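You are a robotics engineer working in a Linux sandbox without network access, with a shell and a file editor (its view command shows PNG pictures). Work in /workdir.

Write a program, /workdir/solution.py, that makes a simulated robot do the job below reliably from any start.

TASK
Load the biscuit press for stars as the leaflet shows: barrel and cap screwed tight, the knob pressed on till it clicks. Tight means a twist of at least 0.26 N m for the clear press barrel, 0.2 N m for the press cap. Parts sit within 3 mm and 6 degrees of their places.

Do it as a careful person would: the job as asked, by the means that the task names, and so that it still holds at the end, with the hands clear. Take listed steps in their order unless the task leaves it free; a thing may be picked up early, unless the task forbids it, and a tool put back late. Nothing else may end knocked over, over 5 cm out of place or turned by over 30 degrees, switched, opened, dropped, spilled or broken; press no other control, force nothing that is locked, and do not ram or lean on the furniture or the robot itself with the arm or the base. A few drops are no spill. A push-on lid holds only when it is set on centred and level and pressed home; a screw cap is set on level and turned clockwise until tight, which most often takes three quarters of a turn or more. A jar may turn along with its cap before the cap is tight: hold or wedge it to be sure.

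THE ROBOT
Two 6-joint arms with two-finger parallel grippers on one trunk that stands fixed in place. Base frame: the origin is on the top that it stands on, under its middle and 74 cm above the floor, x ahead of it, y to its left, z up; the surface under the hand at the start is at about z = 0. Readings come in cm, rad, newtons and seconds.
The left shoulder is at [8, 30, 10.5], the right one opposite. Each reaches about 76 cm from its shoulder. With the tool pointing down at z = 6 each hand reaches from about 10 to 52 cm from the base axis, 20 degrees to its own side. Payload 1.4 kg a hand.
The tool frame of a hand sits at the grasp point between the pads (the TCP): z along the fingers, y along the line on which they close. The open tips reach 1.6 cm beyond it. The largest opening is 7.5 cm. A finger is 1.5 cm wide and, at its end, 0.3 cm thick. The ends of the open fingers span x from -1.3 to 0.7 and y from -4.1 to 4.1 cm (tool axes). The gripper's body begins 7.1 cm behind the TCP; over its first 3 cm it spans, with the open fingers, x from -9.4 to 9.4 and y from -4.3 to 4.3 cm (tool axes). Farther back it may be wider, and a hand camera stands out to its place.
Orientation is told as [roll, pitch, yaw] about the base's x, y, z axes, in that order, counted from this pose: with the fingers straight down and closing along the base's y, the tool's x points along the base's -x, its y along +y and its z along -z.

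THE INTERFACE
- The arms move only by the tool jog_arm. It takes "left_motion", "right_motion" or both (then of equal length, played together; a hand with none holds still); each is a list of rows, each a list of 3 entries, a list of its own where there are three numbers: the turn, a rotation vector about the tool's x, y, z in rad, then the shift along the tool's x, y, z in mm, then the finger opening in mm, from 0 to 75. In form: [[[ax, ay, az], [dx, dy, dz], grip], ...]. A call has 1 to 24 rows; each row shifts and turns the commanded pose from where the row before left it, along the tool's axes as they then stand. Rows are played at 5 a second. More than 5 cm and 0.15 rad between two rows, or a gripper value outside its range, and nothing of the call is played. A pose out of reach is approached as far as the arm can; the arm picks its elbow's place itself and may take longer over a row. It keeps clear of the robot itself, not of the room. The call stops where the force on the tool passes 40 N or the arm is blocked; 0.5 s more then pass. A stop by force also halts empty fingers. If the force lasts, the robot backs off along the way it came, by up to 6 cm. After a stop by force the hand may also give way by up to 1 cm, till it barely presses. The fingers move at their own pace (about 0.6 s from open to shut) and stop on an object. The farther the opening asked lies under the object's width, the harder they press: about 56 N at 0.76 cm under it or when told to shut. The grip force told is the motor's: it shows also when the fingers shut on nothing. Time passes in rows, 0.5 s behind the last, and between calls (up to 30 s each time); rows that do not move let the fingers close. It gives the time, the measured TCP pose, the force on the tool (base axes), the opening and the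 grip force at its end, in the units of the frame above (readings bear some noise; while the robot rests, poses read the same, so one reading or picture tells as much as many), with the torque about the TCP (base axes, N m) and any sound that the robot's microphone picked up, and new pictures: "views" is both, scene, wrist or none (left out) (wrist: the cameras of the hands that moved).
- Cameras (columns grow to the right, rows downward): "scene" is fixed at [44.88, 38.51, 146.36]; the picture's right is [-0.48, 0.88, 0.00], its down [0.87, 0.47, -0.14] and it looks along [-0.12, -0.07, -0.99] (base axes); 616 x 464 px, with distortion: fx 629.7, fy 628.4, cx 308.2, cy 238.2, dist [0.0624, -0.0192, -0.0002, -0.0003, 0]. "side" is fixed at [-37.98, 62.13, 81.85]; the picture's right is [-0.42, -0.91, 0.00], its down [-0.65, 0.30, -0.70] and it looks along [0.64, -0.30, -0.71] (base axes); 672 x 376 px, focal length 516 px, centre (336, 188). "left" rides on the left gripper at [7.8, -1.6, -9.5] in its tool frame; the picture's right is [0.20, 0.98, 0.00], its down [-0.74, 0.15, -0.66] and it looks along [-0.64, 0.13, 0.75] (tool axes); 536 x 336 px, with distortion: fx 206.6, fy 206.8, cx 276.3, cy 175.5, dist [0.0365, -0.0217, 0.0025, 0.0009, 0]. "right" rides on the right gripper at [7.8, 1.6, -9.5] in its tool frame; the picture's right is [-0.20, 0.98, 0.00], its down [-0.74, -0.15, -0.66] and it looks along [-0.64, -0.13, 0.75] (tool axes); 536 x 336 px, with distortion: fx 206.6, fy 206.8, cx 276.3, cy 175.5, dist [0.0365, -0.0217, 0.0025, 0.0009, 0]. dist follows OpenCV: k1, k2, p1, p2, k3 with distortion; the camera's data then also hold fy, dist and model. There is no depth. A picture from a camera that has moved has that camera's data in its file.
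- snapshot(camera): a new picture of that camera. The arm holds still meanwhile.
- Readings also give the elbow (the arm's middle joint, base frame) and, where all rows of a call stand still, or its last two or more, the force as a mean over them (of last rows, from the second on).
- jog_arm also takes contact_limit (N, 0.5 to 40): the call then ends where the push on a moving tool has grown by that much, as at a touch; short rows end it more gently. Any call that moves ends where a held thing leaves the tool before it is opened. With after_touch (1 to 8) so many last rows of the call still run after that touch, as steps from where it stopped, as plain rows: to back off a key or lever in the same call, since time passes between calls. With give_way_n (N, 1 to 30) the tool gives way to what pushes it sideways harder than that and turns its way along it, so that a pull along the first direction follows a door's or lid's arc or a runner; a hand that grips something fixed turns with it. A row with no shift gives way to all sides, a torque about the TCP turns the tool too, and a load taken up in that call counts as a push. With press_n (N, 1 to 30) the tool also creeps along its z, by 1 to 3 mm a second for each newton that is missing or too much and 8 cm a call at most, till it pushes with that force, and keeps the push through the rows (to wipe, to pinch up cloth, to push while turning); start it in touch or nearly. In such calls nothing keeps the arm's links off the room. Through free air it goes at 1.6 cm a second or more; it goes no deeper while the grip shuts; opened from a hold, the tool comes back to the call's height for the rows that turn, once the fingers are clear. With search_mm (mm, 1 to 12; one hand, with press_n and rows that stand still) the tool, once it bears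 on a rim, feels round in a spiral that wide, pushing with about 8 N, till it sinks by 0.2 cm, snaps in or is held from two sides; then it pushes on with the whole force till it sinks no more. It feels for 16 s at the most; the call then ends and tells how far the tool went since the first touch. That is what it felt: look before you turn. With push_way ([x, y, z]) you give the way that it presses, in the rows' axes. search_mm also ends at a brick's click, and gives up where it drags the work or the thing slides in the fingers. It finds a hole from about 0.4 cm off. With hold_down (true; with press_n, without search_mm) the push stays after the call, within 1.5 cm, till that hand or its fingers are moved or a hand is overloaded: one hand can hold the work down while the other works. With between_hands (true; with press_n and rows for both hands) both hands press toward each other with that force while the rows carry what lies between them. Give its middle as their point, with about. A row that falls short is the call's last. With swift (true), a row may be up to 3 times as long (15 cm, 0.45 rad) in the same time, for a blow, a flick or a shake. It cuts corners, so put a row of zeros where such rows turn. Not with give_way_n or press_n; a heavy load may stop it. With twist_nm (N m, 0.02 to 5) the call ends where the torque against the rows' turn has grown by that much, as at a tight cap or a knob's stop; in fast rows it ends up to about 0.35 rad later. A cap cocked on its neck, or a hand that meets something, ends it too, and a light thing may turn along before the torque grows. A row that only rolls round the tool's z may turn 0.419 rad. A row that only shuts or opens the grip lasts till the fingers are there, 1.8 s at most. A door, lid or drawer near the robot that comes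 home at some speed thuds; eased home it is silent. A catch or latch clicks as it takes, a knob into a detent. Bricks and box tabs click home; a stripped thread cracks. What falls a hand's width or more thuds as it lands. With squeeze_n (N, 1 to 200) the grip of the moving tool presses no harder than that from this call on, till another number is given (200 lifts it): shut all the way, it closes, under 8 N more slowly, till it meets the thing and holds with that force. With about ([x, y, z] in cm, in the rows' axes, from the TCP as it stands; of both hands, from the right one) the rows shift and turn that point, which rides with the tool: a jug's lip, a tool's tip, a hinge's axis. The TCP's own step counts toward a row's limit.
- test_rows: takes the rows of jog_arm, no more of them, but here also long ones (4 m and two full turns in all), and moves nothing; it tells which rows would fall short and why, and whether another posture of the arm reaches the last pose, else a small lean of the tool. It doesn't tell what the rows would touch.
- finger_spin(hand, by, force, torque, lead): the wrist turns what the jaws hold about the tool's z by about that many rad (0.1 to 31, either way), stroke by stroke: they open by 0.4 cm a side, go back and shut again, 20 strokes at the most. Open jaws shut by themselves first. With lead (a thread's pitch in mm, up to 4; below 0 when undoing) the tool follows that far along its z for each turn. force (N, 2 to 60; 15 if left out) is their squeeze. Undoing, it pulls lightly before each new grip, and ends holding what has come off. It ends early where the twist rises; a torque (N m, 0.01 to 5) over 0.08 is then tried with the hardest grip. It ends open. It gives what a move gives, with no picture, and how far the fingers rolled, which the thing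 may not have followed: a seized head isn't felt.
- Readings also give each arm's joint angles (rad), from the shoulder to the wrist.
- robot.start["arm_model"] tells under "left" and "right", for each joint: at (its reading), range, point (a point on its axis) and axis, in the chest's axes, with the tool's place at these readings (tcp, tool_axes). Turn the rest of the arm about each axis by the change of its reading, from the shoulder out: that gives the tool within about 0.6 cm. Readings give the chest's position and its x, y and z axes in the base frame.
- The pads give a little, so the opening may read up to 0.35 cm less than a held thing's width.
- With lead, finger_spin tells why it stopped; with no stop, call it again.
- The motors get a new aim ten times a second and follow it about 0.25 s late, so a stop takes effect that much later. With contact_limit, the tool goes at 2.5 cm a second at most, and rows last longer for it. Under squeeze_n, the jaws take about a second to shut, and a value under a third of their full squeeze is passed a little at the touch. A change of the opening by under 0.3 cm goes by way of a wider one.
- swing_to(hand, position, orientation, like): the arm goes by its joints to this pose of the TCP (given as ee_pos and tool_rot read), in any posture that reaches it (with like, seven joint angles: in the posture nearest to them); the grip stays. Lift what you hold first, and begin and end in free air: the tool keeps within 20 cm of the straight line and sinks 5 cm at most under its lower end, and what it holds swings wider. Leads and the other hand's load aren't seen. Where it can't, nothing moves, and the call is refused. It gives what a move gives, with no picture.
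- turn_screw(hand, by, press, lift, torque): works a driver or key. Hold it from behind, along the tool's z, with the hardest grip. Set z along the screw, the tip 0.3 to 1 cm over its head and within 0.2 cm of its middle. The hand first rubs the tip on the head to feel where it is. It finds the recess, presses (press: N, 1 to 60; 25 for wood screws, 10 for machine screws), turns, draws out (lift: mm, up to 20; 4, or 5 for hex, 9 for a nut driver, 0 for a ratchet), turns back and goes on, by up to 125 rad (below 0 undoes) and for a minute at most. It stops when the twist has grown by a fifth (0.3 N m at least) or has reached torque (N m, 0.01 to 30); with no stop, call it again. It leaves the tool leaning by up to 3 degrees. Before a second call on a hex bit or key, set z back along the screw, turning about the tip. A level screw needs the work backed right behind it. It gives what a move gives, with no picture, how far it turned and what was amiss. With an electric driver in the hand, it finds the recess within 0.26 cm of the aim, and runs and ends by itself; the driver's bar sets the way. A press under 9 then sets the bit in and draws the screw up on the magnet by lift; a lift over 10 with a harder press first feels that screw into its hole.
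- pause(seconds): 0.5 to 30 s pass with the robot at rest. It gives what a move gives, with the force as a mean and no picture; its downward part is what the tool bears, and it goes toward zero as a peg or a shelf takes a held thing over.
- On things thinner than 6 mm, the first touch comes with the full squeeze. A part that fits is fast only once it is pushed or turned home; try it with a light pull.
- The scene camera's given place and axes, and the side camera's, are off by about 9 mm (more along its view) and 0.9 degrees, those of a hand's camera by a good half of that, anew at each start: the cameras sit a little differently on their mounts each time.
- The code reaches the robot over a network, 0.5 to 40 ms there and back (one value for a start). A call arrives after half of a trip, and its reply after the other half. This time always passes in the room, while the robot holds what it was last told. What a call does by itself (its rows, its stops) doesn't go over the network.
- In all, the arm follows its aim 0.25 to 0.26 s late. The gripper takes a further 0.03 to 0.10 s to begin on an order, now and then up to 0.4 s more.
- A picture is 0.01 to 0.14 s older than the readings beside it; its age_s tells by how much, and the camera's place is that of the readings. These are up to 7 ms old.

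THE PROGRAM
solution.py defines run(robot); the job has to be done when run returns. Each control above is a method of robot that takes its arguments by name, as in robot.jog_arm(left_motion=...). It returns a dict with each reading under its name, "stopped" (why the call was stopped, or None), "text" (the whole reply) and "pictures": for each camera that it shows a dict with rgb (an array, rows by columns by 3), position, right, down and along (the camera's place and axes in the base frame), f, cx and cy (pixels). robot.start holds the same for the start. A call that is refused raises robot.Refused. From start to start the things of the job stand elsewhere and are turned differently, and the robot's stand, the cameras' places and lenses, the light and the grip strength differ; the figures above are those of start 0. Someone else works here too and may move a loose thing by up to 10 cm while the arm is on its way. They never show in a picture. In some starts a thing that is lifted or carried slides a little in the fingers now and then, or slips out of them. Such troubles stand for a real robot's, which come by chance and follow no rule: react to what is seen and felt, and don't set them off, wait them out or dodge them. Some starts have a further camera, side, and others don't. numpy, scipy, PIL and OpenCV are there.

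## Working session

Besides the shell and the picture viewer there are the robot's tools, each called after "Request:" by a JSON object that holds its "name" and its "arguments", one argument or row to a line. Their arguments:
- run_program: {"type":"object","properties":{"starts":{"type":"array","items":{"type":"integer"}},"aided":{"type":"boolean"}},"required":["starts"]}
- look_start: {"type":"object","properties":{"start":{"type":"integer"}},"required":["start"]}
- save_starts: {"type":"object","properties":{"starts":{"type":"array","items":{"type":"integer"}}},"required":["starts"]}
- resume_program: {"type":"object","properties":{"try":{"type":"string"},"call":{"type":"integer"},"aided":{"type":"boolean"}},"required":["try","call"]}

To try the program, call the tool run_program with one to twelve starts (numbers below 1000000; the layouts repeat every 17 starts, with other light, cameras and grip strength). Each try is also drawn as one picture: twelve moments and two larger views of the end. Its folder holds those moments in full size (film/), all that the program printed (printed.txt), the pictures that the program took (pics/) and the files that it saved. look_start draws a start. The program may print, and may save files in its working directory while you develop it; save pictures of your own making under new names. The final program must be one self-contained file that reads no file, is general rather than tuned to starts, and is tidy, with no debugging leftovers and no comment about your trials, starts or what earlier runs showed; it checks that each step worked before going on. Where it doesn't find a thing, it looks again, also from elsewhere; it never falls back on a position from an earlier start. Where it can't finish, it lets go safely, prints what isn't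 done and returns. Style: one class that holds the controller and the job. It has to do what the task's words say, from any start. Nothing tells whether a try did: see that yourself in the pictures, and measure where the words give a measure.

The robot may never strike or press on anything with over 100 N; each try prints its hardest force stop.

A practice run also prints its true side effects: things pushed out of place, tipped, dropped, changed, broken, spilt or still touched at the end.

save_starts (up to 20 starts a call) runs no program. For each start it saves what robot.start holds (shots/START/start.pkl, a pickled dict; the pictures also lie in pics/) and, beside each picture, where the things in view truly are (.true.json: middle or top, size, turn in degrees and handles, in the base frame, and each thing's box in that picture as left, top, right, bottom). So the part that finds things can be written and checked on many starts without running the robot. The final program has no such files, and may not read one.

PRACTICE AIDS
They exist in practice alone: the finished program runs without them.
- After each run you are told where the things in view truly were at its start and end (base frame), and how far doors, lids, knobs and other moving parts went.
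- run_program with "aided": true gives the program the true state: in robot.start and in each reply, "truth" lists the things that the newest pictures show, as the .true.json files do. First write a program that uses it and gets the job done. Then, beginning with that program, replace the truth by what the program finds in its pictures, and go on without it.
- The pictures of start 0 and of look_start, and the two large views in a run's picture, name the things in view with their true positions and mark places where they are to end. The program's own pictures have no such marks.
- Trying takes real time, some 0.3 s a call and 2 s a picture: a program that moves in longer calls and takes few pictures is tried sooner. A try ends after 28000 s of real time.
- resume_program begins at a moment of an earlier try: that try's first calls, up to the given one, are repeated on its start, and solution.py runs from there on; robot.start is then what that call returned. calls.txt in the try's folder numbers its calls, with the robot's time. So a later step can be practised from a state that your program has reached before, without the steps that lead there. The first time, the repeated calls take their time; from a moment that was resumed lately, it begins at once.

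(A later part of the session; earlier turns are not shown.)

```bash
cd /workdir; ls; wc -l src/*; cat build.sh; cat exp8.py; cat src/a_head.py
```

```text
build.sh
exp1.py
exp2.py
exp3.py
exp4.py
exp5.py
exp6.py
exp7.py
exp8.py
exp9.py
expr.py
out
par.sh
pics
res.sh
runs
shots
solution.py
src
start0
tools
  248 src/a_head.py
  427 src/b_vision.py
  224 src/c_motion.py
  475 src/d_skills.py
  163 src/e_job.py
 1537 total
#!/bin/bash
cd /workdir; cat src/[a-z]_*.py tools/shim.py $1 > solution.py; python3 -m pyflakes solution.py 2>/dev/null | head; python3 -c "import ast;ast.parse(open('solution.py').read())"
SEED=False
def experiment(d):
    d.work()
"""Load the biscuit press for stars with the left arm, guided by its hand camera.

Every part is a body of revolution. Its outline is matched in the hand camera's pictures, and one Kalman
filter estimates from those matches both where the parts are and how the arm's readings differ from its true
pose. Lengths are in cm, angles in rad, poses are 4 x 4 matrices in the base frame.
"""
from types import SimpleNamespace as Record

import cv2
import numpy as np
from scipy.spatial.transform import Rotation

DEG = np.pi / 180
X, Y, Z = np.eye(3)
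DOWN = np.diag([-1.0, 1.0, -1.0])           # tool axes with the fingers straight down
JOINTS = [0, 1, 3, 4, 5, 6]                 # the third of the seven listed joints is fixed
FRICTION = np.array([5, 7.5, 8, 5, 5, 5]) * 1e-3    # how far each joint trails its command
STIFFNESS = np.array([80, 80, 80, 10, 10, 10]) * 100     # N cm for each rad that a joint is held off its aim
STRAIGHTEST = 0.5                           # the least bend of the elbow that the arm can be relied on to hold
ELBOW_DROP = (0.4, 0.7, 1.1, 1.6), (6.2, 3.7, 2.2, 0)   # at these bends its housing hangs so far below the model's
LASH = np.array([1.6, 0, 0, 0, 1.4, 0]) * 1e-3      # and how far its link trails the joint

# Half sections (radius, height), outer side going up. A third entry marks a rounded corner.
DISC = [[(0, 0), (2.44, 0), (2.44, 0.38, 1), (0, 0.38)]]
PARTS = {
    'foot': ('red', [[(2.65, 0), (3.69, 0), (3.69, 0.47), (2.99, 0.47), (2.99, 3.2), (2.65, 3.2), (2.65, 1.6),
                      (1.87, 1.6), (1.87, 1.3), (2.65, 1.3)]]),
    'star disc': ('yellow', DISC),
    'ring': ('black', [[(2.14, 0, 1), (2.49, 0, 1), (2.49, 0.32, 1), (2.14, 0.32, 1)]]),
    'barrel': ('clear', [[(2.26, 0), (2.45, 0), (2.45, 0.7), (2.45, 9.6), (2.56, 9.6), (2.56, 11), (2.26, 11), (2.26, 9.6),
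                          (2.26, 0.7)]]),
    'dough': ('yellow', [[(0, 0), (1.82, 0, 1), (2.05, 0.3, 1), (2.05, 8.7, 1), (1.82, 9, 1), (0, 9)]]),
    'plunger': ('white', [[(0, 0), (2.13, 0), (2.13, 1.1), (0.49, 1.1, 1), (0.49, 9.78, 1), (0.4, 9.87), (0, 9.87)]]),
    'cap': ('red', [[(0.58, 0), (2.99, 0), (2.99, 1.7), (1.2, 1.7), (1.2, 2.75), (0.58, 2.75)]]),
    'sleeve': ('yellow', [[(0.6, 0), (1, 0), (1, 2.17), (0.6, 2.17)]]),
    'knob': ('black', [[(0, 0), (1.26, 0), (1.26, 1.98, 1), (1.97, 1.98, 1), (1.97, 2.82, 1), (1.8, 3.07, 1),
                        (1.1, 3.3, 1), (0, 3.4)]]),
    'ribbon disc': ('green', DISC),
    'clover disc': ('blue', DISC),
}

# One finger, with y counted from its inner face: the edges that the camera sees, and its bulk.
FINGER_EDGES = [((0.68, 2.2, -4.76), (0.68, 0.76, -1.33), 16), ((0.67, 0.71, -1.13), (0.66, 0.28, 1.33), 10),
                ((0.65, 0.25, 1.49), (0.53, 0.04, 1.57), 3), ((-1.44, 0.02, 0.47), (-3.8, 0.16, -2.13), 12)]
FINGER_BULK = [(0.7, 0, 1.6), (0.7, 0.3, 1.6), (-0.9, 0, 1.4), (0.7, 2.4, -5.2), (0.7, 2.6, -7.4), (0.7, 0, -7.4),
               (-4.8, 0, -3), (-6, 2.4, -5.2)]

# The filter's state: errors of the arm and of the camera's mount, then six numbers for each part.
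OFFSET, PLAY, SAG, STAND, WRIST, MOUNT = (slice(a, b) for a, b in
                                          ((0, 6), (6, 12), (12, 18), (18, 24), (24, 30), (30, 36)))
ARM_SPREAD = np.r_[np.array([0.8, 1, 1, 3, 2, 2]) * DEG, [0.1 * DEG] * 6, 0, [0.4 * DEG] * 3, 0, 0,
                   2, 2, 1, 0.5 * DEG, 1 * DEG, 0, [0.2] * 3, [0.5 * DEG] * 3, [0.55] * 3, [0.5 * DEG] * 3]
SEEN, SURE = 0.25, 0.42                     # the evidence that bears out an expected part, and a new find
FAR = 60                                    # the farthest that a part is looked for from
CELL = 12                                   # places of the table's grid, each way, that share one outline
TABLE = np.stack(np.meshgrid(np.arange(20 * CELL) * 0.4 - 18, np.arange(12 * CELL) * 0.4 - 12, 0, indexing='ij'), -1)[:, :, 0]
REST = 1.8                                  # the height of the rest that the discs lie on

# Spheres (x, y, z, radius) that cover a finger, and the rest of the hand with its camera.
FINGER_SPHERES = np.array([(x, size, z, size) for z, far, size in
                           ((1.4, -0.9, 0.18), (0.5, -1.5, 0.24), (-0.8, -2.6, 0.35), (-2.3, -4, 0.6), (-4, -5.5, 1),
                            (-5.8, -7, 1.3)) for x in np.linspace(0.7 - size, far + size, 3)])
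HAND_SPHERES = np.array([(x, y, -8.6, 1.6) for x in (-0.6, -3.1, -5.6, -8) for y in (-4.6, -2.3, 0, 2.3, 4.6)] +
                        [(-4.4, 0, -12, 3.6), (-4.4, 0, -16.5, 4), (8.2, -0.8, -10, 3), (5, -0.8, -12.5, 1.3),
                         (2, -0.8, -14, 1.3)])

# How each part is gripped: the height of the pads on it, its width there, the squeeze and the tool's best tilts.
PAD = np.array([-0.2, 0, 0.6])
TIPS = np.array([[-0.9, 0, 1.6], [0.7, 0, 1.6]])
GRIPS = {'foot': (2.4, 5.95, 30, (10, 20, 30)), 'star disc': (0.85, 4.85, 25, (0, 8, 16)),
         'ring': (0.85, 4.9, 25, (0, 8, 16)), 'barrel': (9.9, 5.1, 60, (16, 20, 24)),
         'dough': (8.3, 3.68, 15, (22, 26, 30, 34, 38)), 'plunger': (6.8, 0.95, 45, (22, 26, 30)),
         'cap': (1.5, 5.95, 60, (18, 21, 24, 27)), 'sleeve': (1.7, 1.95, 30, (21, 24, 27, 30)),
         'knob': (2.6, 3.9, 60, (22, 26, 30))}
# Where each part belongs: the height of its lower end over the foot's.
SEATS = {'star disc': 1.6, 'ring': 2.0, 'barrel': 2.4, 'dough': 2.0, 'plunger': 11.0, 'cap': 12.2, 'sleeve': 15.0,
         'knob': 19.3}
TURNS, PITCH = 3, 0.2                       # of both threads
TIGHT = 0.55                                # N m: what either thread needs, and as much again for friction
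# Where the left hand holds the press for the right one, and the right arm's way up between wall and leaflet.
MEETING = (32, 17.3, 20.2, -22 * DEG, -24 * DEG, 0)
RISING = np.array([(-0.11, 0.45, 1.28, 1.43, 1.57, 0), (-0.13, -0.25, 1.35, 1.35, 1.57, 0)])
WAITING = np.array([0, -0.2, 1.55, 0.2, 1.55, -0.45])
# Ways across the table: direct, or at some shares of the way with the arm raised or folded.
RAISED, FOLDED = (0.2, 1.2, 0.8, 1.57), (-0.7, 1.6, 1.3, 1.57)
DETOURS = [((), RAISED), ((0.5,), RAISED), ((0.1,), RAISED), ((0.9,), RAISED), ((0.1, 0.9), FOLDED), ((0, 1), FOLDED)]
HEADINGS = np.arange(-180, 180, 10) * DEG
# Where the hand looks from: distance and bearing from the arm's base, outward tilt and roll.
SURVEY = [(44, -10, 14, -30), (36, -30, 7, -60), (44, -20, 14, 30), (44, -8, 14, 45), (36, 0, 7, 90), (28, 10, 7, 90),
          (30, 5, 7, 0), (16, 30, 7, 0), (16, 5, 7, 40), (24, -20, 7, -20), (16, -25, 7, -30), (22, -45, 7, 10),
          (16, -50, 7, 60), (16, -70, 7, 30), (16, -72, 7, 90)]
STANDING = np.array([1, 1, 0.02, 0, 0, 0])  # the ways in which a standing part can be off
SLIDING = np.array([0.35, 0.02, 0.35, DEG, 7 * DEG, DEG])       # and one that slides between the pads


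class Failed(Exception):
    """A step did not work."""


class Missing(Failed):
    """A part was looked for everywhere."""


def norm(v):
    return np.linalg.norm(v, axis=-1)


def unit(v):
    return v / (norm(v)[..., None] + 1e-12)


def turn(vector):
    """Rotation matrices of rotation vectors."""
    vector = np.asarray(vector, float)
    k = np.cross(np.eye(3), vector[..., None, :])
    angle = norm(vector)[..., None, None] / np.pi
    return np.eye(3) + np.sinc(angle) * k + np.sinc(angle / 2) ** 2 / 2 * k @ k


def pose(position=(0, 0, 0), axes=np.eye(3)):
    out = np.zeros(np.broadcast_shapes(np.shape(position)[:-1], np.shape(axes)[:-2]) + (4, 4))
    out[..., :3, :3], out[..., :3, 3], out[..., 3, 3] = axes, position, 1
    return out


def nudge(six):
    """The pose of a shift and a rotation vector."""
    return pose(six[..., :3], turn(six[..., 3:]))


def change(a, b):
    """The shift and rotation vector from pose a to pose b, in their common frame."""
    r = b[..., :3, :3] @ np.swapaxes(a[..., :3, :3], -1, -2)
    spin = Rotation.from_matrix(r.reshape(-1, 3, 3)).as_rotvec().reshape(r.shape[:-1])
    return np.concatenate([b[..., :3, 3] - a[..., :3, 3], spin], -1)


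def apply(frame, points):
    """Points (n x 3) of a frame, or of each of a stack of frames, in the frame's parent."""
    return points @ np.swapaxes(frame[..., :3, :3], -1, -2) + frame[..., None, :3, 3]


def revolve(radius, height, angle):
    return np.stack(np.broadcast_arrays(radius * np.cos(angle), radius * np.sin(angle), height), -1)


def sample(image, pixels):
    """Values of an image at rows of sub-pixel places."""
    flat = pixels.reshape(-1, pixels.shape[-2], 2).astype(np.float32)
    blocks = [cv2.remap(image, flat[i:i + 30000], None, cv2.INTER_LINEAR, borderMode=cv2.BORDER_REPLICATE)
              for i in range(0, len(flat), 30000)]
    return np.concatenate(blocks).reshape(*pixels.shape[:-1], -1)


inverse = np.linalg.inv


class BiscuitPress:
    """The controller of the left arm and the job that it does."""

    def __init__(self, robot, side='left'):
        self.robot, self.side = robot, side
        start = robot.start
        model, chest = start['arm_model'][side], np.array(start['chest position'])
        self.home = np.array(model['at'])[JOINTS]
        self.limits = np.array(model['range'])[JOINTS]
        self.limits[2, 0] = STRAIGHTEST
        self.pivots = np.array(model['point'])[JOINTS] + chest
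        self.axes = unit(np.array(model['axis'])[JOINTS])
        self.home_tool = pose(model['tcp'] + chest, Rotation.from_matrix(np.transpose(model['tool_axes'])).as_matrix())
        self.base = self.pivots[0] * [1, 1, 0]

        self.parts = {name: self.make_part(name, slot) for slot, name in enumerate(PARTS)}
        spread = np.r_[ARM_SPREAD, np.zeros(6 * len(PARTS))]
        self.state, self.covariance = np.zeros(len(spread)), np.diag(spread ** 2)
        self.joints = np.array(start[side + '_joint angles'])[JOINTS]
        self.lash = np.zeros(6)
        self.read(start)
        self.aim, self.bias, self.opening, self.push = self.joints, np.zeros(6), 7.5, 0
        # At the start the fingertips are where they are read, give or take little.
        tools = self.tool(self.joints, 1e-5 * np.eye(len(spread) + 1, len(spread), -1))
        rates = (tools[1:, :3, 3] - tools[0, :3, 3]) / 1e-5
        self.covariance = self.fuse(rates @ rates.T / 0.2 ** 2, self.state, self.state)[1]

        lens = start['pictures'][side]
        self.focal, self.centre = np.array([lens['f'], lens.get('fy', lens['f'])]), np.array([lens['cx'], lens['cy']])
        self.distortion = lens.get('dist', [0] * 5)
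        axes = Rotation.from_matrix(np.transpose([lens['right'], lens['down'], lens['along']])).as_matrix()
        self.mount = inverse(self.reading(self.joints)) @ pose(lens['position'], axes)
        self.view = self.held = self.busy = None
        self.leaflet = self.rest = None
        self.surveying, self.retreat, self.clicked = True, [], False
        self.other = type(self)(robot, 'right') if side == 'left' else None

    # ------------------------------------------------------------------ the arm's geometry

    def links(self, joints):
        """How far each link has moved from its place in the arm model."""
        spin = turn(self.axes * (joints - self.home)[..., None])
        steps = pose(self.pivots - (spin @ self.pivots[..., None])[..., 0], spin)
        for j in range(1, 6):
            steps[..., j, :, :] = steps[..., j - 1, :, :] @ steps[..., j, :, :]
        return steps

    def reading(self, joints):
        """The tool's pose as the robot reads it at these joint angles."""
        return self.links(joints)[..., 5, :, :] @ self.home_tool

    def skeleton(self, joints):
        """A point on each joint's axis, and the axes."""
        links = self.links(joints)
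        return apply(links, self.pivots[:, None])[..., 0, :], (links[..., :3, :3] @ self.axes[..., None])[..., 0]

    def tool(self, joints=None, state=None):
        """The tool's true pose at these joint readings."""
        joints = self.joints if joints is None else joints
        state = self.state if state is None else state
        points, axes = self.skeleton(joints)
        weight = apply(self.reading(joints), np.array([[-4.4, 0, -12]]))
        load = (np.cross(weight - points, -Z) * axes).sum(-1) / 20 - [0, 1.3, 1, 0, 0, 0]
        bent = joints + state[..., OFFSET] + state[..., PLAY] + state[..., SAG] * load
        stand = pose(self.base) @ nudge(state[..., STAND]) @ pose(-self.base)
        return stand @ self.reading(bent) @ nudge(state[..., WRIST])

    def camera(self, joints, state=None):
        state = self.state if state is None else state
        return self.tool(joints, state) @ self.mount @ nudge(state[..., MOUNT])

    def solve(self, goal, guess=None):
        """Joint readings that put the tool truly at the goals, and how far they stay from the joints' ends."""
        if guess is None:
            wrist = apply(goal, np.array([[-4.4, 0, -16.0]]))[..., 0, :] - self.base
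            guess = np.zeros(goal.shape[:-2] + (6,)) + [0, 0.1, 1.5, 1.2, np.pi / 2, 0]
            guess[..., 0] = -np.arctan2(wrist[..., 1], wrist[..., 0])
            guess[..., 5] = (change(self.reading(guess), goal)[..., 3:] * self.axes[5]).sum(-1)
        joints, scale = np.zeros(goal.shape[:-2] + (6,)) + guess, np.array([0.05, 0.05, 0.05, 1, 1, 1])
        for _ in range(20):
            tool, (points, axes) = self.tool(joints), self.skeleton(joints)
            miss = change(tool, goal) * scale
            if np.abs(miss).max() < 1e-4:
                break
            rates = np.concatenate([np.cross(axes, tool[..., None, :3, 3] - points), axes], -1) * scale
            step = np.linalg.solve(rates @ np.swapaxes(rates, -1, -2) + 1e-4 * np.eye(6), rates @ miss[..., None])[..., 0]
            joints = joints + step / np.maximum(1, np.abs(step).max(-1, keepdims=True) / 0.5)
        joints = (joints + np.pi) % (2 * np.pi) - np.pi
        room = np.minimum(joints - self.limits[:, 0], self.limits[:, 1] - joints).min(-1)
        return joints, np.where(np.abs(miss).max(-1) < 2e-3, room, -1.0)
```

```bash
cd /workdir; cat src/c_motion.py
```

```text
    # ------------------------------------------------------------------ moving

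    def read(self, reply):
        joints = np.array(reply[self.side + '_joint angles'])[JOINTS]
        self.drift(joints - self.joints)
        self.joints, self.reply = joints, reply
        self.width = min(reply[self.side + '_grip_width'], 7.5)

    def strain(self, joints):
        """How far the joints' aim has to lie beyond them for the pads to push straight down."""
        pivots, axes = self.skeleton(joints)
        return np.cross(axes, apply(self.tool(joints), PAD[None]) - pivots) @ -Z * self.push / STIFFNESS

    def rows(self, path, pace):
        """The rows that lead through some joint angles with the joints' friction allowed for, and their last aim."""
        path = np.vstack([self.joints, np.reshape(path, (-1, 6))])
        lag, aims = np.clip(self.aim - self.bias - self.joints, -FRICTION, FRICTION), [self.aim]
        for before, joints in zip(path, path[1:]):
            lag = np.clip(lag + 8 * (joints - before), -FRICTION, FRICTION)
            aim = joints + lag + self.bias + self.strain(joints)
            aims.append(np.clip(aim, self.limits[:, 0] + 0.004, self.limits[:, 1] - 0.004))
        dense = np.linspace(aims[:-1], aims[1:], 20, endpoint=False, axis=1).reshape(-1, 6)
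        dense = np.vstack([dense, aims[-1]])
        poses = self.reading(dense)
        steps = change(poses[:-1], poses[1:])
        progress = np.r_[0, np.cumsum(np.maximum(norm(steps[:, :3]) / pace, norm(steps[:, 3:]) / 0.135) + 1e-9)]
        marks = np.linspace(0, progress[-1], int(progress[-1]) + 2)
        poses = self.reading(np.stack([np.interp(marks, progress, column) for column in dense.T], 1))
        steps = change(np.eye(4), inverse(poses[:-1]) @ poses[1:])
        return [[step[3:].tolist(), (step[:3] * 10).tolist(), 10 * self.opening] for step in steps], aims[-1]

    def play(self, path=(), pace=3.5, look=False, **options):
        """Move through some joint angles, or only the fingers. Returns why the arm did not get there, if it didn't."""
        still = [[[0, 0, 0], [0, 0, 0], 10 * self.opening]]
        rows, aim = self.rows(path, pace) if len(path) else (still, self.aim)
        rows += still * look
        for first in range(0, len(rows), 24):
            views = {'views': 'wrist'} if look and first + 24 >= len(rows) else {}
            self.read(self.robot.jog_arm(**{self.side + '_motion': rows[first:first + 24]}, **views, **options))
            heard = str(self.reply.get('heard'))
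            self.clicked |= self.busy is self.parts['knob'] and ('snap' in heard or 'click' in heard)
            trouble = self.reply['stopped'] or ('out of reach' if 'out of reach' in self.reply['text'] else None)
            if trouble:
                break
        self.aim = aim
        if trouble:
            self.aim, self.bias = self.joints, np.zeros(6)
        if self.held and self.width < self.held.width - 0.5:
            part, self.held = self.held, None
            self.assume(part, pose(self.middle(part) * [1, 1, 0]), 0.1 * STANDING)
            raise Failed(f'the {part.name} slipped out of the fingers')
        if look:
            self.look(None if trouble else self.reply)
        return trouble

    def look(self, reply=None):
        """Take in a picture of the hand camera."""
        reply = reply or self.robot.snapshot(camera=self.side)
        view = self.develop(reply['pictures'][self.side])
        if self.held:
            self.doubt(self.held, [0.02, 0.005, 0.02, 0.1 * DEG, 0.3 * DEG, 0.1 * DEG])
        bearing = max(norm(np.array(self.reply[self.side + '_ft_force'])) - 4, 0)     # a push bends the arm
        self.covariance[PLAY, PLAY] += np.eye(6) * (0.1 * DEG * bearing) ** 2
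        self.track(view, [part.name for part in self.known()] + ['fingers'] * self.surveying)
        self.view = view

    def fingers(self, opening, **options):
        self.opening = float(np.clip(opening, 0, 7.5))
        return self.play(**options)

    def reach(self, goal, about=None):
        """Joint angles for poses of the tool, tilted outward about a point as far as the joints' ends demand."""
        about = goal[..., :3, 3] if about is None else about
        across = unit(np.cross(goal[..., :3, 3] - self.base, Z))
        tilts = np.r_[0:8:1, 8:20:2, 20:50:4].reshape(-1, *[1] * across.ndim) * DEG
        joints, room = self.solve(pose(about, turn(across * tilts)) @ pose(-about) @ goal)
        first = (room > 0.015).argmax(0)
        return np.take_along_axis(joints, first[None, ..., None], 0)[0], room.max(0) > 0.015

    def glide(self, goal, pace=1.0, **options):
        """Move the tool straight to a pose."""
        start = self.tool()
        way = change(start, goal)
        steps = way * np.linspace(0, 1, 2 + int(max(norm(way[:3]) / 0.8, norm(way[3:]) / 0.1)))[1:, None]
        path, possible = self.reach(pose(start[:3, 3] + steps[:, :3], turn(steps[:, 3:]) @ start[:3, :3]))
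        if not possible.all():
            raise Failed('a place is out of reach')
        return self.play(path, pace, **options)

    def trim(self, point, place):
        """The turns of the base, the shoulder and the wrist's pitch that take a point of the tool to a place."""
        at, (pivots, axes), turns = apply(self.tool(), point[None])[0], self.skeleton(self.joints), np.zeros(6)
        turns[[0, 1, 3]] = np.linalg.solve(np.cross(axes, at - pivots)[[0, 1, 3]].T, place - at)
        return turns

    def shift(self, turns, **options):
        """Turn the joints a little, making up for what a load keeps them short of their aim."""
        excess = self.aim - self.bias - self.joints
        self.bias = self.bias + excess - np.clip(excess, -FRICTION, FRICTION)
        return self.play([self.joints + turns], **options)

    def settle(self, point, place, fine=0.0017, height=True):
        """Creep till a point of the tool is at a place, or would get there by the shoulder alone.

        Every joint that moves adds its own stick and slip, so only those move that have to."""
        for count in range(7):
            turns = self.trim(point, place)
            turns *= np.abs(turns) > [fine, 3 * fine if height else np.inf, 0, fine, 0, 0]
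            if not turns.any() or norm(apply(self.tool(), point[None])[0] - place) < 45 * fine:
                break
            self.shift(0.85 * turns)
        return count == 0

    # ------------------------------------------------------------------ keeping clear

    def spheres(self, joints, opening, load=None):
        """Spheres that cover the fingers, the hand, a load (points in the tool's frame) and the arm."""
        finger = FINGER_SPHERES + [0, opening / 2, 0, 0]
        load = np.zeros((0, 3)) if load is None else load
        hand = np.vstack([finger, finger * [1, -1, 1, 1], np.c_[load, np.full(len(load), 0.05)], HAND_SPHERES])
        points, axes = self.skeleton(joints)
        points[..., 2, 2] -= np.interp(joints[..., 2], *ELBOW_DROP)
        arm = [points[..., j, :] + share * (points[..., j + 1, :] - points[..., j, :])
               for j, shares in ((1, (0.4, 0.6, 0.8)), (2, (0, 0.2, 0.4, 0.6, 0.8)), (3, (0, 1))) for share in shares]
        arm = np.stack(arm + [points[..., 4, :] + 3.5 * axes[..., 4, :]], -2)
        return np.concatenate([apply(self.tool(joints), hand[:, :3]), arm], -2), np.r_[hand[:, 3], [3.8] * arm.shape[-2]]

    @staticmethod
    def to_drum(points, radius, low, high):
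        """Distance from points to an upright cylinder on the z axis."""
        out = np.maximum(np.hypot(points[..., 0], points[..., 1]) - radius, 0)
        return np.hypot(out, np.maximum(np.maximum(low - points[..., 2], points[..., 2] - high), 0))

    def to_part(self, part, points, placed=None):
        points = apply(inverse(self.where(part) if placed is None else placed), points)
        return np.min([self.to_drum(points, *drum) for drum in part.drums], 0)

    def to_room(self, points):
        """Distance from points to the trunk, the space behind it, the leaflet and the disc rest."""
        def to_box(frame, low, high):
            local = apply(inverse(frame), points)
            return norm(np.maximum(np.maximum(low - local, local - high), 0))

        gaps = [self.to_drum(points, 6, 0, 9), self.to_drum(points, 3, 0, 150),
                to_box(np.eye(4), np.array([-99, -99, 0]), np.array([-14, 12, 15]))]
        if self.leaflet is not None:
            gaps.append(to_box(self.leaflet, np.array([-22, -30, -1]), np.array([22, 0.6, 33])))
        if self.rest is not None:
            gaps += [to_box(self.rest, np.array([-14.5, -3, 0]), np.array([14.5, 3, 0.7])),
                     to_box(self.rest, np.array([-14.5, -1.2, 0]), np.array([14.5, 1.2, REST]))]
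        return np.min(gaps, 0)

    def clearance(self, joints, opening=None, load=None, skip=(), straddled=None):
        """The least gap between the arm with its load and everything else, at each set of joint angles."""
        centres, radii = self.spheres(joints, self.opening if opening is None else opening, load)
        fingers, loaded = 2 * len(FINGER_SPHERES), 2 * len(FINGER_SPHERES) + (0 if load is None else len(load))
        hand = slice(0, loaded + len(HAND_SPHERES))
        floor = np.where(np.arange(len(radii)) < loaded, -3 if straddled else 0, 0.8)
        gaps = np.minimum(self.to_room(centres), centres[..., 2] - floor)
        shoulder, elbow = np.moveaxis(self.skeleton(joints)[0][..., None, 1:3, :], -2, 0)
        upper, own = unit(elbow - shoulder), centres[..., hand, :] - shoulder
        along = np.clip((own * upper).sum(-1), 0, 26)[..., None]
        gaps[..., hand] = np.min([gaps[..., hand], norm(own - along * upper) - 4,
                                  self.to_drum(centres[..., hand, :] - self.base, 5, 0, 14)], 0)
        for part in self.known():
            if self.root(part) is not self.held and part.name not in skip:
                first = fingers if straddled and self.root(part) is self.root(straddled) else 0
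                gaps[..., first:] = np.minimum(gaps[..., first:], self.to_part(part, centres[..., first:, :]))
        return np.minimum((gaps - radii).min(-1), 4)

    def members(self, part):
        return [other for other in self.known() if self.root(other) is part or other is part]

    def hull(self, part):
        """Points that cover a part and all that is mounted on it."""
        return np.vstack([apply(self.where(member), revolve(radius, z, np.arange(8) * np.pi / 4))
                          for member in self.members(part) for radius, low, high in member.drums
                          for z in np.linspace(low, high, 1 + int((high - low + 1.5) / 2))])

    def load(self):
        return apply(inverse(self.tool()), self.hull(self.held)) if self.held else None

    def grasped(self):
        """The held part's pose in the tool's frame."""
        return inverse(self.tool()) @ self.where(self.held)

    def column(self, joints):
        """Joint angles that raise the tool straight from a pose, and the heights that they reach."""
        start = self.tool(joints)
        rises = np.arange(0, max(2, 33 - start[2, 3]), 1.5)
        path, possible = self.reach(pose(rises[:, None] * Z) @ start)
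        path[0], possible[0] = joints, True
        count = np.cumprod(possible).sum()
        return path[:count], start[2, 3] + rises[:count]

    def route(self, goal, straddled=None):
        """A clear path to some joint angles: up, across and down, no higher than need be."""
        load = self.load()
        (up, up_heights), (down, down_heights) = self.column(self.joints), self.column(goal)
        gaps = [self.clearance(path, load=load, straddled=straddled) for path in (up, down)]
        gaps = [np.minimum.accumulate(np.where(gap > min(gap[0] - 0.15, 1.2), 4, gap)) for gap in gaps]
        best, widest = None, 0.3
        for height in np.arange(3, 34, 3):
            i, j = (max(np.searchsorted(heights, height) - 1, 0) for heights in (up_heights, down_heights))
            for shares, posture in DETOURS[:1 if height < 31 else None]:
                ends = up[i] + np.outer([0, *shares, 1], down[j] - up[i])
                ends[1:-1, 1:5] = posture
                across = np.linspace(ends[:-1], ends[1:], 4 + int(np.abs(np.diff(ends, axis=0)).max() / 0.05), axis=1).reshape(-1, 6)
                gap = min(self.clearance(across, load=load).min(), gaps[0][i], gaps[1][j])
                if gap > widest:
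                    best, widest = np.vstack([up[1:i + 1], across[1:], down[:j][::-1]]), gap
                if gap > 1.8:
                    return best
        if best is None:
            raise Failed('no clear way for the arm')
        return best

    def travel(self, goal, look=True, straddled=None):
        """Go to some joint angles by a clear path."""
        self.bias = np.clip(self.bias, -0.01, 0.01)
        trouble = self.play(self.route(goal, straddled), 3 if self.held else 4.5, look)
        if trouble and np.abs(self.joints - goal).max() > 0.08:
            raise Failed(f'the arm was held up ({trouble})')
```

```bash
cd /workdir; sed -n 1,250p src/d_skills.py
```

```text
    # ------------------------------------------------------------------ looking for things

    def viewpoint(self, radius, bearing, tilt, roll):
        """Poses of the tool on the table, by distance and bearing from the arm's base, outward tilt and roll in degrees."""
        bearing, tilt, roll = (turn(np.multiply.outer(angle, axis * DEG)) for angle, axis in ((bearing, Z), (tilt, -Y), (roll, Z)))
        return pose(self.base, bearing) @ pose(np.multiply.outer(radius, X), tilt @ DOWN @ roll)

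    def survey(self):
        """Look at the whole table from above everything on it, and find the parts, the leaflet and the rest."""
        self.look(self.robot.start)
        views = [self.view]
        self.glide(pose(Z * 3.5) @ self.tool(), pace=2)
        for radius, bearing, tilt, roll in SURVEY:
            goal = pose(Z * 16.3) @ self.viewpoint(radius, bearing, tilt, roll)
            self.play(np.linspace(self.joints, self.reach(goal)[0], 3)[1:], 4.5, look=True)
            views.append(self.view)
        self.surveying = False
        # The plainest parts come first, as each find makes the arm's pose surer for the next.
        for name in ('clover disc', 'ribbon disc', 'ring', 'star disc', 'foot', 'cap', 'dough', 'knob', 'barrel',
                     'sleeve', 'plunger'):
            self.believe(self.parts[name], self.search(self.parts[name], views), SURE)
            if name == 'foot':
                self.find_leaflet(views)
        for name in GRIPS:
            if self.parts[name].rest is None:
                self.locate(self.parts[name], views)
        self.find_rest()

    def believe(self, part, find, least):
        self.note(f'find {part.name} {find.score:.2f} {getattr(find, "place", "")}')
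        if find.score > least:
            self.state, self.covariance, part.rest, part.parent = find.belief
        return find.score > least

    def inspect(self, spot, floor):
        """Two views of a spot from different sides, with the hand and its load above a height."""
        spot, load, free = spot * [1, 1, 0] + 2 * Z, self.load(), np.uint8(self.view.free)
        radius, swing, tilt, roll = np.mgrid[14:52:6, -45:46:15, 7:40:8, -90:91:30].reshape(4, -1)
        goals = self.viewpoint(radius, np.arctan2(*(spot - self.base)[1::-1]) / DEG + swing, tilt, roll)
        goals[:, 2, 3] = floor - apply(goals, TIPS if load is None else np.vstack([TIPS, load]))[..., 2].min(1)
        if self.held:
            cv2.fillConvexPoly(free, cv2.convexHull(np.int32(self.project(apply(inverse(self.mount), load)))), 0)
        seen = apply(inverse(goals @ self.mount), spot[None])[:, 0]
        field = sample(cv2.distanceTransform(free, cv2.DIST_L2, 3), self.project(seen))[:, 0] * seen[:, 2] / self.focal[0]
        joints, merit = self.rate(goals, 0.5, load=load)
        merit = np.where(field > 3, merit + 0.3 * np.minimum(field, 12) - 0.15 * norm(seen), -np.inf)
        ways, views = unit((goals @ self.mount)[:, :3, 3] - spot), []
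        for _ in range(2):
            if index := self.best(joints, merit):
                self.travel(joints[index])
                views.append(self.view)
                merit = merit - 3 * np.exp(-(norm(ways - ways[index]) / 0.4) ** 2)
        return views

    def locate(self, part, views=()):
        """Find a part in some views, or else in new ones from place after place, near its last one first."""
        last = self.base + 30 * X if part.rest is None else self.middle(part)
        floor = 2 + max([12] + [SEATS.get(member.name, 0) + member.height for member in self.members(part) if member is not part])
        spots = self.base + revolve(np.array([[20], [36], [54]]), 0, np.arange(-130, 30, 30) * DEG).reshape(-1, 3)
        spots = [spot for spot in spots[np.argsort(norm(spots - last))] if spot[1] > -2]
        for spot in [None] * bool(views) + [last] + spots:
            views = views if spot is None else self.inspect(spot, floor)
            find = self.search(part, views, *(() if spot is None else (spot, 25)))
            if self.believe(part, find, SURE):
                return views
            if find.score > SEEN:
                views = self.inspect(find.place, floor)
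                if self.believe(part, self.search(part, views, find.place, 5), (SEEN + SURE) / 2):
                    return views
        raise Missing(f'the {part.name} is nowhere to be seen')

    def expect(self, part, in_view=False):
        """Make sure that the last picture shows a part, or one that it moves with, where it is thought to be."""
        part = self.root(part)
        for second in (False, True):
            scores = [self.view.shown[member.name] for member in self.members(part) if member.name in self.view.shown]
            if max(scores, default=0 if in_view else 1) > SEEN:
                return
            self.note(f'NOT SEEN {part.name} {self.view.shown}')
            if not second:
                self.doubt(part, 2 * self.jump(part))
                self.look()
        raise Failed(f'the {part.name} is not where it was')

    # ------------------------------------------------------------------ picking and putting down

    def handle(self, part):
        """Height, width, squeeze and tilts for gripping a part. The press is gripped by what is screwed on last."""
        for other in self.members(part)[::-1]:
            if other is not part and other.turns > 1:
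                height, width, squeeze, tilts = GRIPS[other.name]
                return SEATS[other.name] + height, width, squeeze, tilts + (30, 36)
        return GRIPS[part.name]

    def mounted(self):
        return [part.name for part in self.members(self.parts['foot'])]

    @staticmethod
    def grips(height, tilts):
        """Poses of the tool in a part's frame, heading along its x."""
        return pose(Z * height, turn(-Y * np.reshape(tilts, (-1, 1)) * DEG) @ DOWN) @ pose(-PAD)

    def rate(self, goals, rise, **clearance):
        """Joint angles for poses of the tool, and their merit, given that the tool comes down by `rise`."""
        joints, room = self.solve(goals)
        merit, usable = np.full(room.shape, -np.inf), room > 0.03
        if usable.any():
            low = joints[usable]
            high, high_room = self.solve(pose(Z * rise) @ goals[usable], low)
            gap = self.clearance(np.stack([low, (low + high) / 2, high]), **clearance).min(0)
            posture = 0.5 * np.abs(low[:, 5]) + 1.5 * np.abs(low[:, 4] - np.pi / 2) + 4 * np.maximum(0.9 - low[:, 2], 0)
            spare = np.minimum(np.minimum(room[usable], high_room), 0.1)
            merit[usable] = np.where((gap > 0.2) & (spare > 0), 2 * np.sqrt(np.clip(gap, 0, 3)) - posture + 8 * spare, -np.inf)
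        return joints, merit

    def best(self, joints, merit):
        """The index of the best joint angles that the robot itself also finds possible."""
        for flat in np.argsort(-merit, axis=None)[:25]:
            index = np.unravel_index(flat, merit.shape)
            if np.isfinite(merit[index]) and self.allowed(joints[index]):
                return index
        return None

    def allowed(self, joints):
        up, down = self.column(self.joints)[0][-1], self.column(joints)[0][-1]
        poses = self.reading(np.vstack([self.aim, np.linspace(up, down, 5), (down + joints) / 2, joints]))
        steps = change(np.eye(4), inverse(poses[:-1]) @ poses[1:])
        reply = self.robot.test_rows(left_motion=[[step[3:].tolist(), (step[:3] * 10).tolist(), 10 * self.opening]
                                                  for step in steps])
        self.tested(reply['text'])
        return str(len(steps)) not in str(reply.get('left hand would fall short', '')).split('(')[0]

    def wide(self, part):
        return min(self.handle(part)[1] + 2.8, 7.5)

    def plan_pick(self, part, tilts, place=None):
        """The best way to take a part, and to bring it upright to a place: the turn about its axis, and the grip."""
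        placed = self.where(part)
        lean = np.arctan2(placed[2, 1], placed[2, 0])
        spins, grips = pose(axes=turn((lean + HEADINGS)[:, None] * Z)), self.grips(self.handle(part)[0], tilts)
        goals = placed @ spins[:, None] @ grips
        joints, merit = self.rate(goals, 1.5, opening=self.wide(part), straddled=part)
        merit = np.where(np.abs(goals[..., 2, 1]) < 0.1, merit - 0.03 * np.abs(np.subtract(tilts, tilts[0])), -np.inf)
        if place is not None:
            there = pose(place, turn(HEADINGS[:, None, None] * Z)) @ grips
            skip = [part.name] + self.mounted() * int(place[2] > 1 or part.name == 'foot')
            merit = merit + self.rate(there, 2.5, opening=self.wide(part), skip=skip, straddled=part)[1].max(0)
        index = self.best(joints, merit)
        return index and (spins[index[0]], grips[index[1]])

    def reach_for(self, part, spin, grip):
        """Bring the open fingers round a part, watching it on the way."""
        def goal(rise=0.0):
            tool = self.where(part) @ spin @ grip
            return pose(Z * (rise + max(0, 0.05 - apply(tool, TIPS)[:, 2].min()))) @ tool

        over, planned = self.hull(self.root(part))[:, 2].max() - apply(goal(), TIPS)[:, 2].min(), self.middle(part)
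        self.opening = self.wide(part)
        self.doubt(self.root(part), 0.6 * self.jump(self.root(part)))
        self.travel(self.reach(goal(over + 2))[0])
        self.expect(part)
        if norm(self.middle(part) - planned) > 2:
            raise Failed(f'the {part.name} has been moved')
        self.glide(goal(over + 0.4), look=True)
        self.expect(part)
        self.settle(PAD, apply(goal(over + 0.4), PAD[None])[0], fine=0.005)
        self.glide(goal(), look=True)
        self.expect(part, in_view=True)
        self.settle(PAD, apply(goal(), PAD[None])[0], fine=0.0025 if part.height > 1 else 0.0012)

    def shut(self, part):
        _, width, squeeze, _ = self.handle(part)
        self.fingers(0, squeeze_n=squeeze)
        if abs(self.width - width) > 0.35:
            raise Failed(f'the fingers did not get hold of the {part.name}')

    def shut_on(self, part, spin, grip):
        """Close the fingers. The pads centre the part between them, and leave it where it is otherwise."""
        before = inverse(self.tool()) @ self.where(part) @ spin
        self.shut(part)
        local = inverse(grip)
        shift = (apply(before, grip[None, :3, 3]) - apply(local, grip[None, :3, 3]))[0] * [1, 0, 1]
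        self.assume(part, pose(shift) @ local, [0.12, 0.04, 0.1, 1 * DEG, 3 * DEG, 0.5 * DEG], 'hand', PAD)
        self.held, part.width = part, self.width

    def rise(self, height):
        self.glide(pose(Z * height) @ self.tool(), pace=1.5, look=True)

    def pick(self, part, spin, grip):
        self.reach_for(part, spin, grip)
        self.shut_on(part, spin, grip)
        self.rise(2.5)
        self.expect(part)
        self.note('picked')

    def take(self, part, place):
        """Get hold of a part so that it can be brought upright to a place, setting it down on the way if need be."""
        if self.held and (self.held is not part or self.station(place, skip=self.mounted(), straddled=part) is None):
            self.put(self.free_place(self.held))
        for _ in range(3):
            if self.held:
                return
            spot = self.free_place(part, slack=-np.inf)
            if plan := self.plan_pick(part, self.handle(part)[3], place):
                self.pick(part, *plan)
            elif place[2] > 1 and (plan := self.plan_pick(part, range(0, 80, 5), spot)):
                self.pick(part, *plan)
                self.put(spot)
            elif plan := self.plan_pick(part, range(0, 80, 5), place):
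                self.pick(part, *plan)
            elif plan := self.plan_pick(part, (-90, -80, -100)):
                # It lies with its top towards the arm's base: lay it across first.
                self.pick(part, *plan)
                outward = np.arctan2(spot[1] - self.base[1], spot[0] - self.base[0])
                self.put(spot, self.lying(part), outward + np.array([-90, -75, 75, 90]) * DEG)
            else:
                break
        if not self.held:
            raise Failed(f'no room to take the {part.name}')

    def bring(self, place, heading, attitude=np.eye(4)):
        """The tool's pose that sets the held part at a place, upright unless an attitude is given."""
        return pose(place, turn(np.multiply.outer(heading, Z))) @ attitude @ inverse(self.grasped())

    def station(self, place, attitude=np.eye(4), headings=HEADINGS, **clearance):
        """The best heading for setting the held part at a place."""
        goals = self.bring(place, headings, attitude)
        index = self.best(*self.rate(goals, 1.5, opening=min(self.width + 1.6, 7.5), **clearance))
        return index and headings[index[0]]

    def release(self, local, spread, parent=None):
        part, self.held = self.held, None
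        self.assume(part, local, spread, parent, apply(local, Z[None] * part.height / 2)[0])
        self.fingers(self.width + 1.6)

    def put(self, place, attitude=np.eye(4), headings=HEADINGS):
        """Set the held part on the table."""
        part, heading = self.held, self.station(place, attitude, headings, straddled=self.held)
        if heading is None:
            raise Failed(f'no room to set the {part.name} down')
        self.travel(self.reach(self.bring(place + 2 * Z, heading, attitude))[0])
        self.glide(self.bring(place + 0.6 * Z, heading, attitude), look=True)
        self.glide(self.bring(place - 0.25 * Z, heading, attitude), pace=0.4)
        self.note('put')
        self.release(pose(self.middle(part) * [1, 1, 0], turn(heading * Z)) @ attitude, 0.4 * STANDING)
        self.rise(self.hull(part)[:, 2].max() + 2 - self.tool()[2, 3])
        self.expect(part)

    def free_place(self, part, slack=0.3):
```

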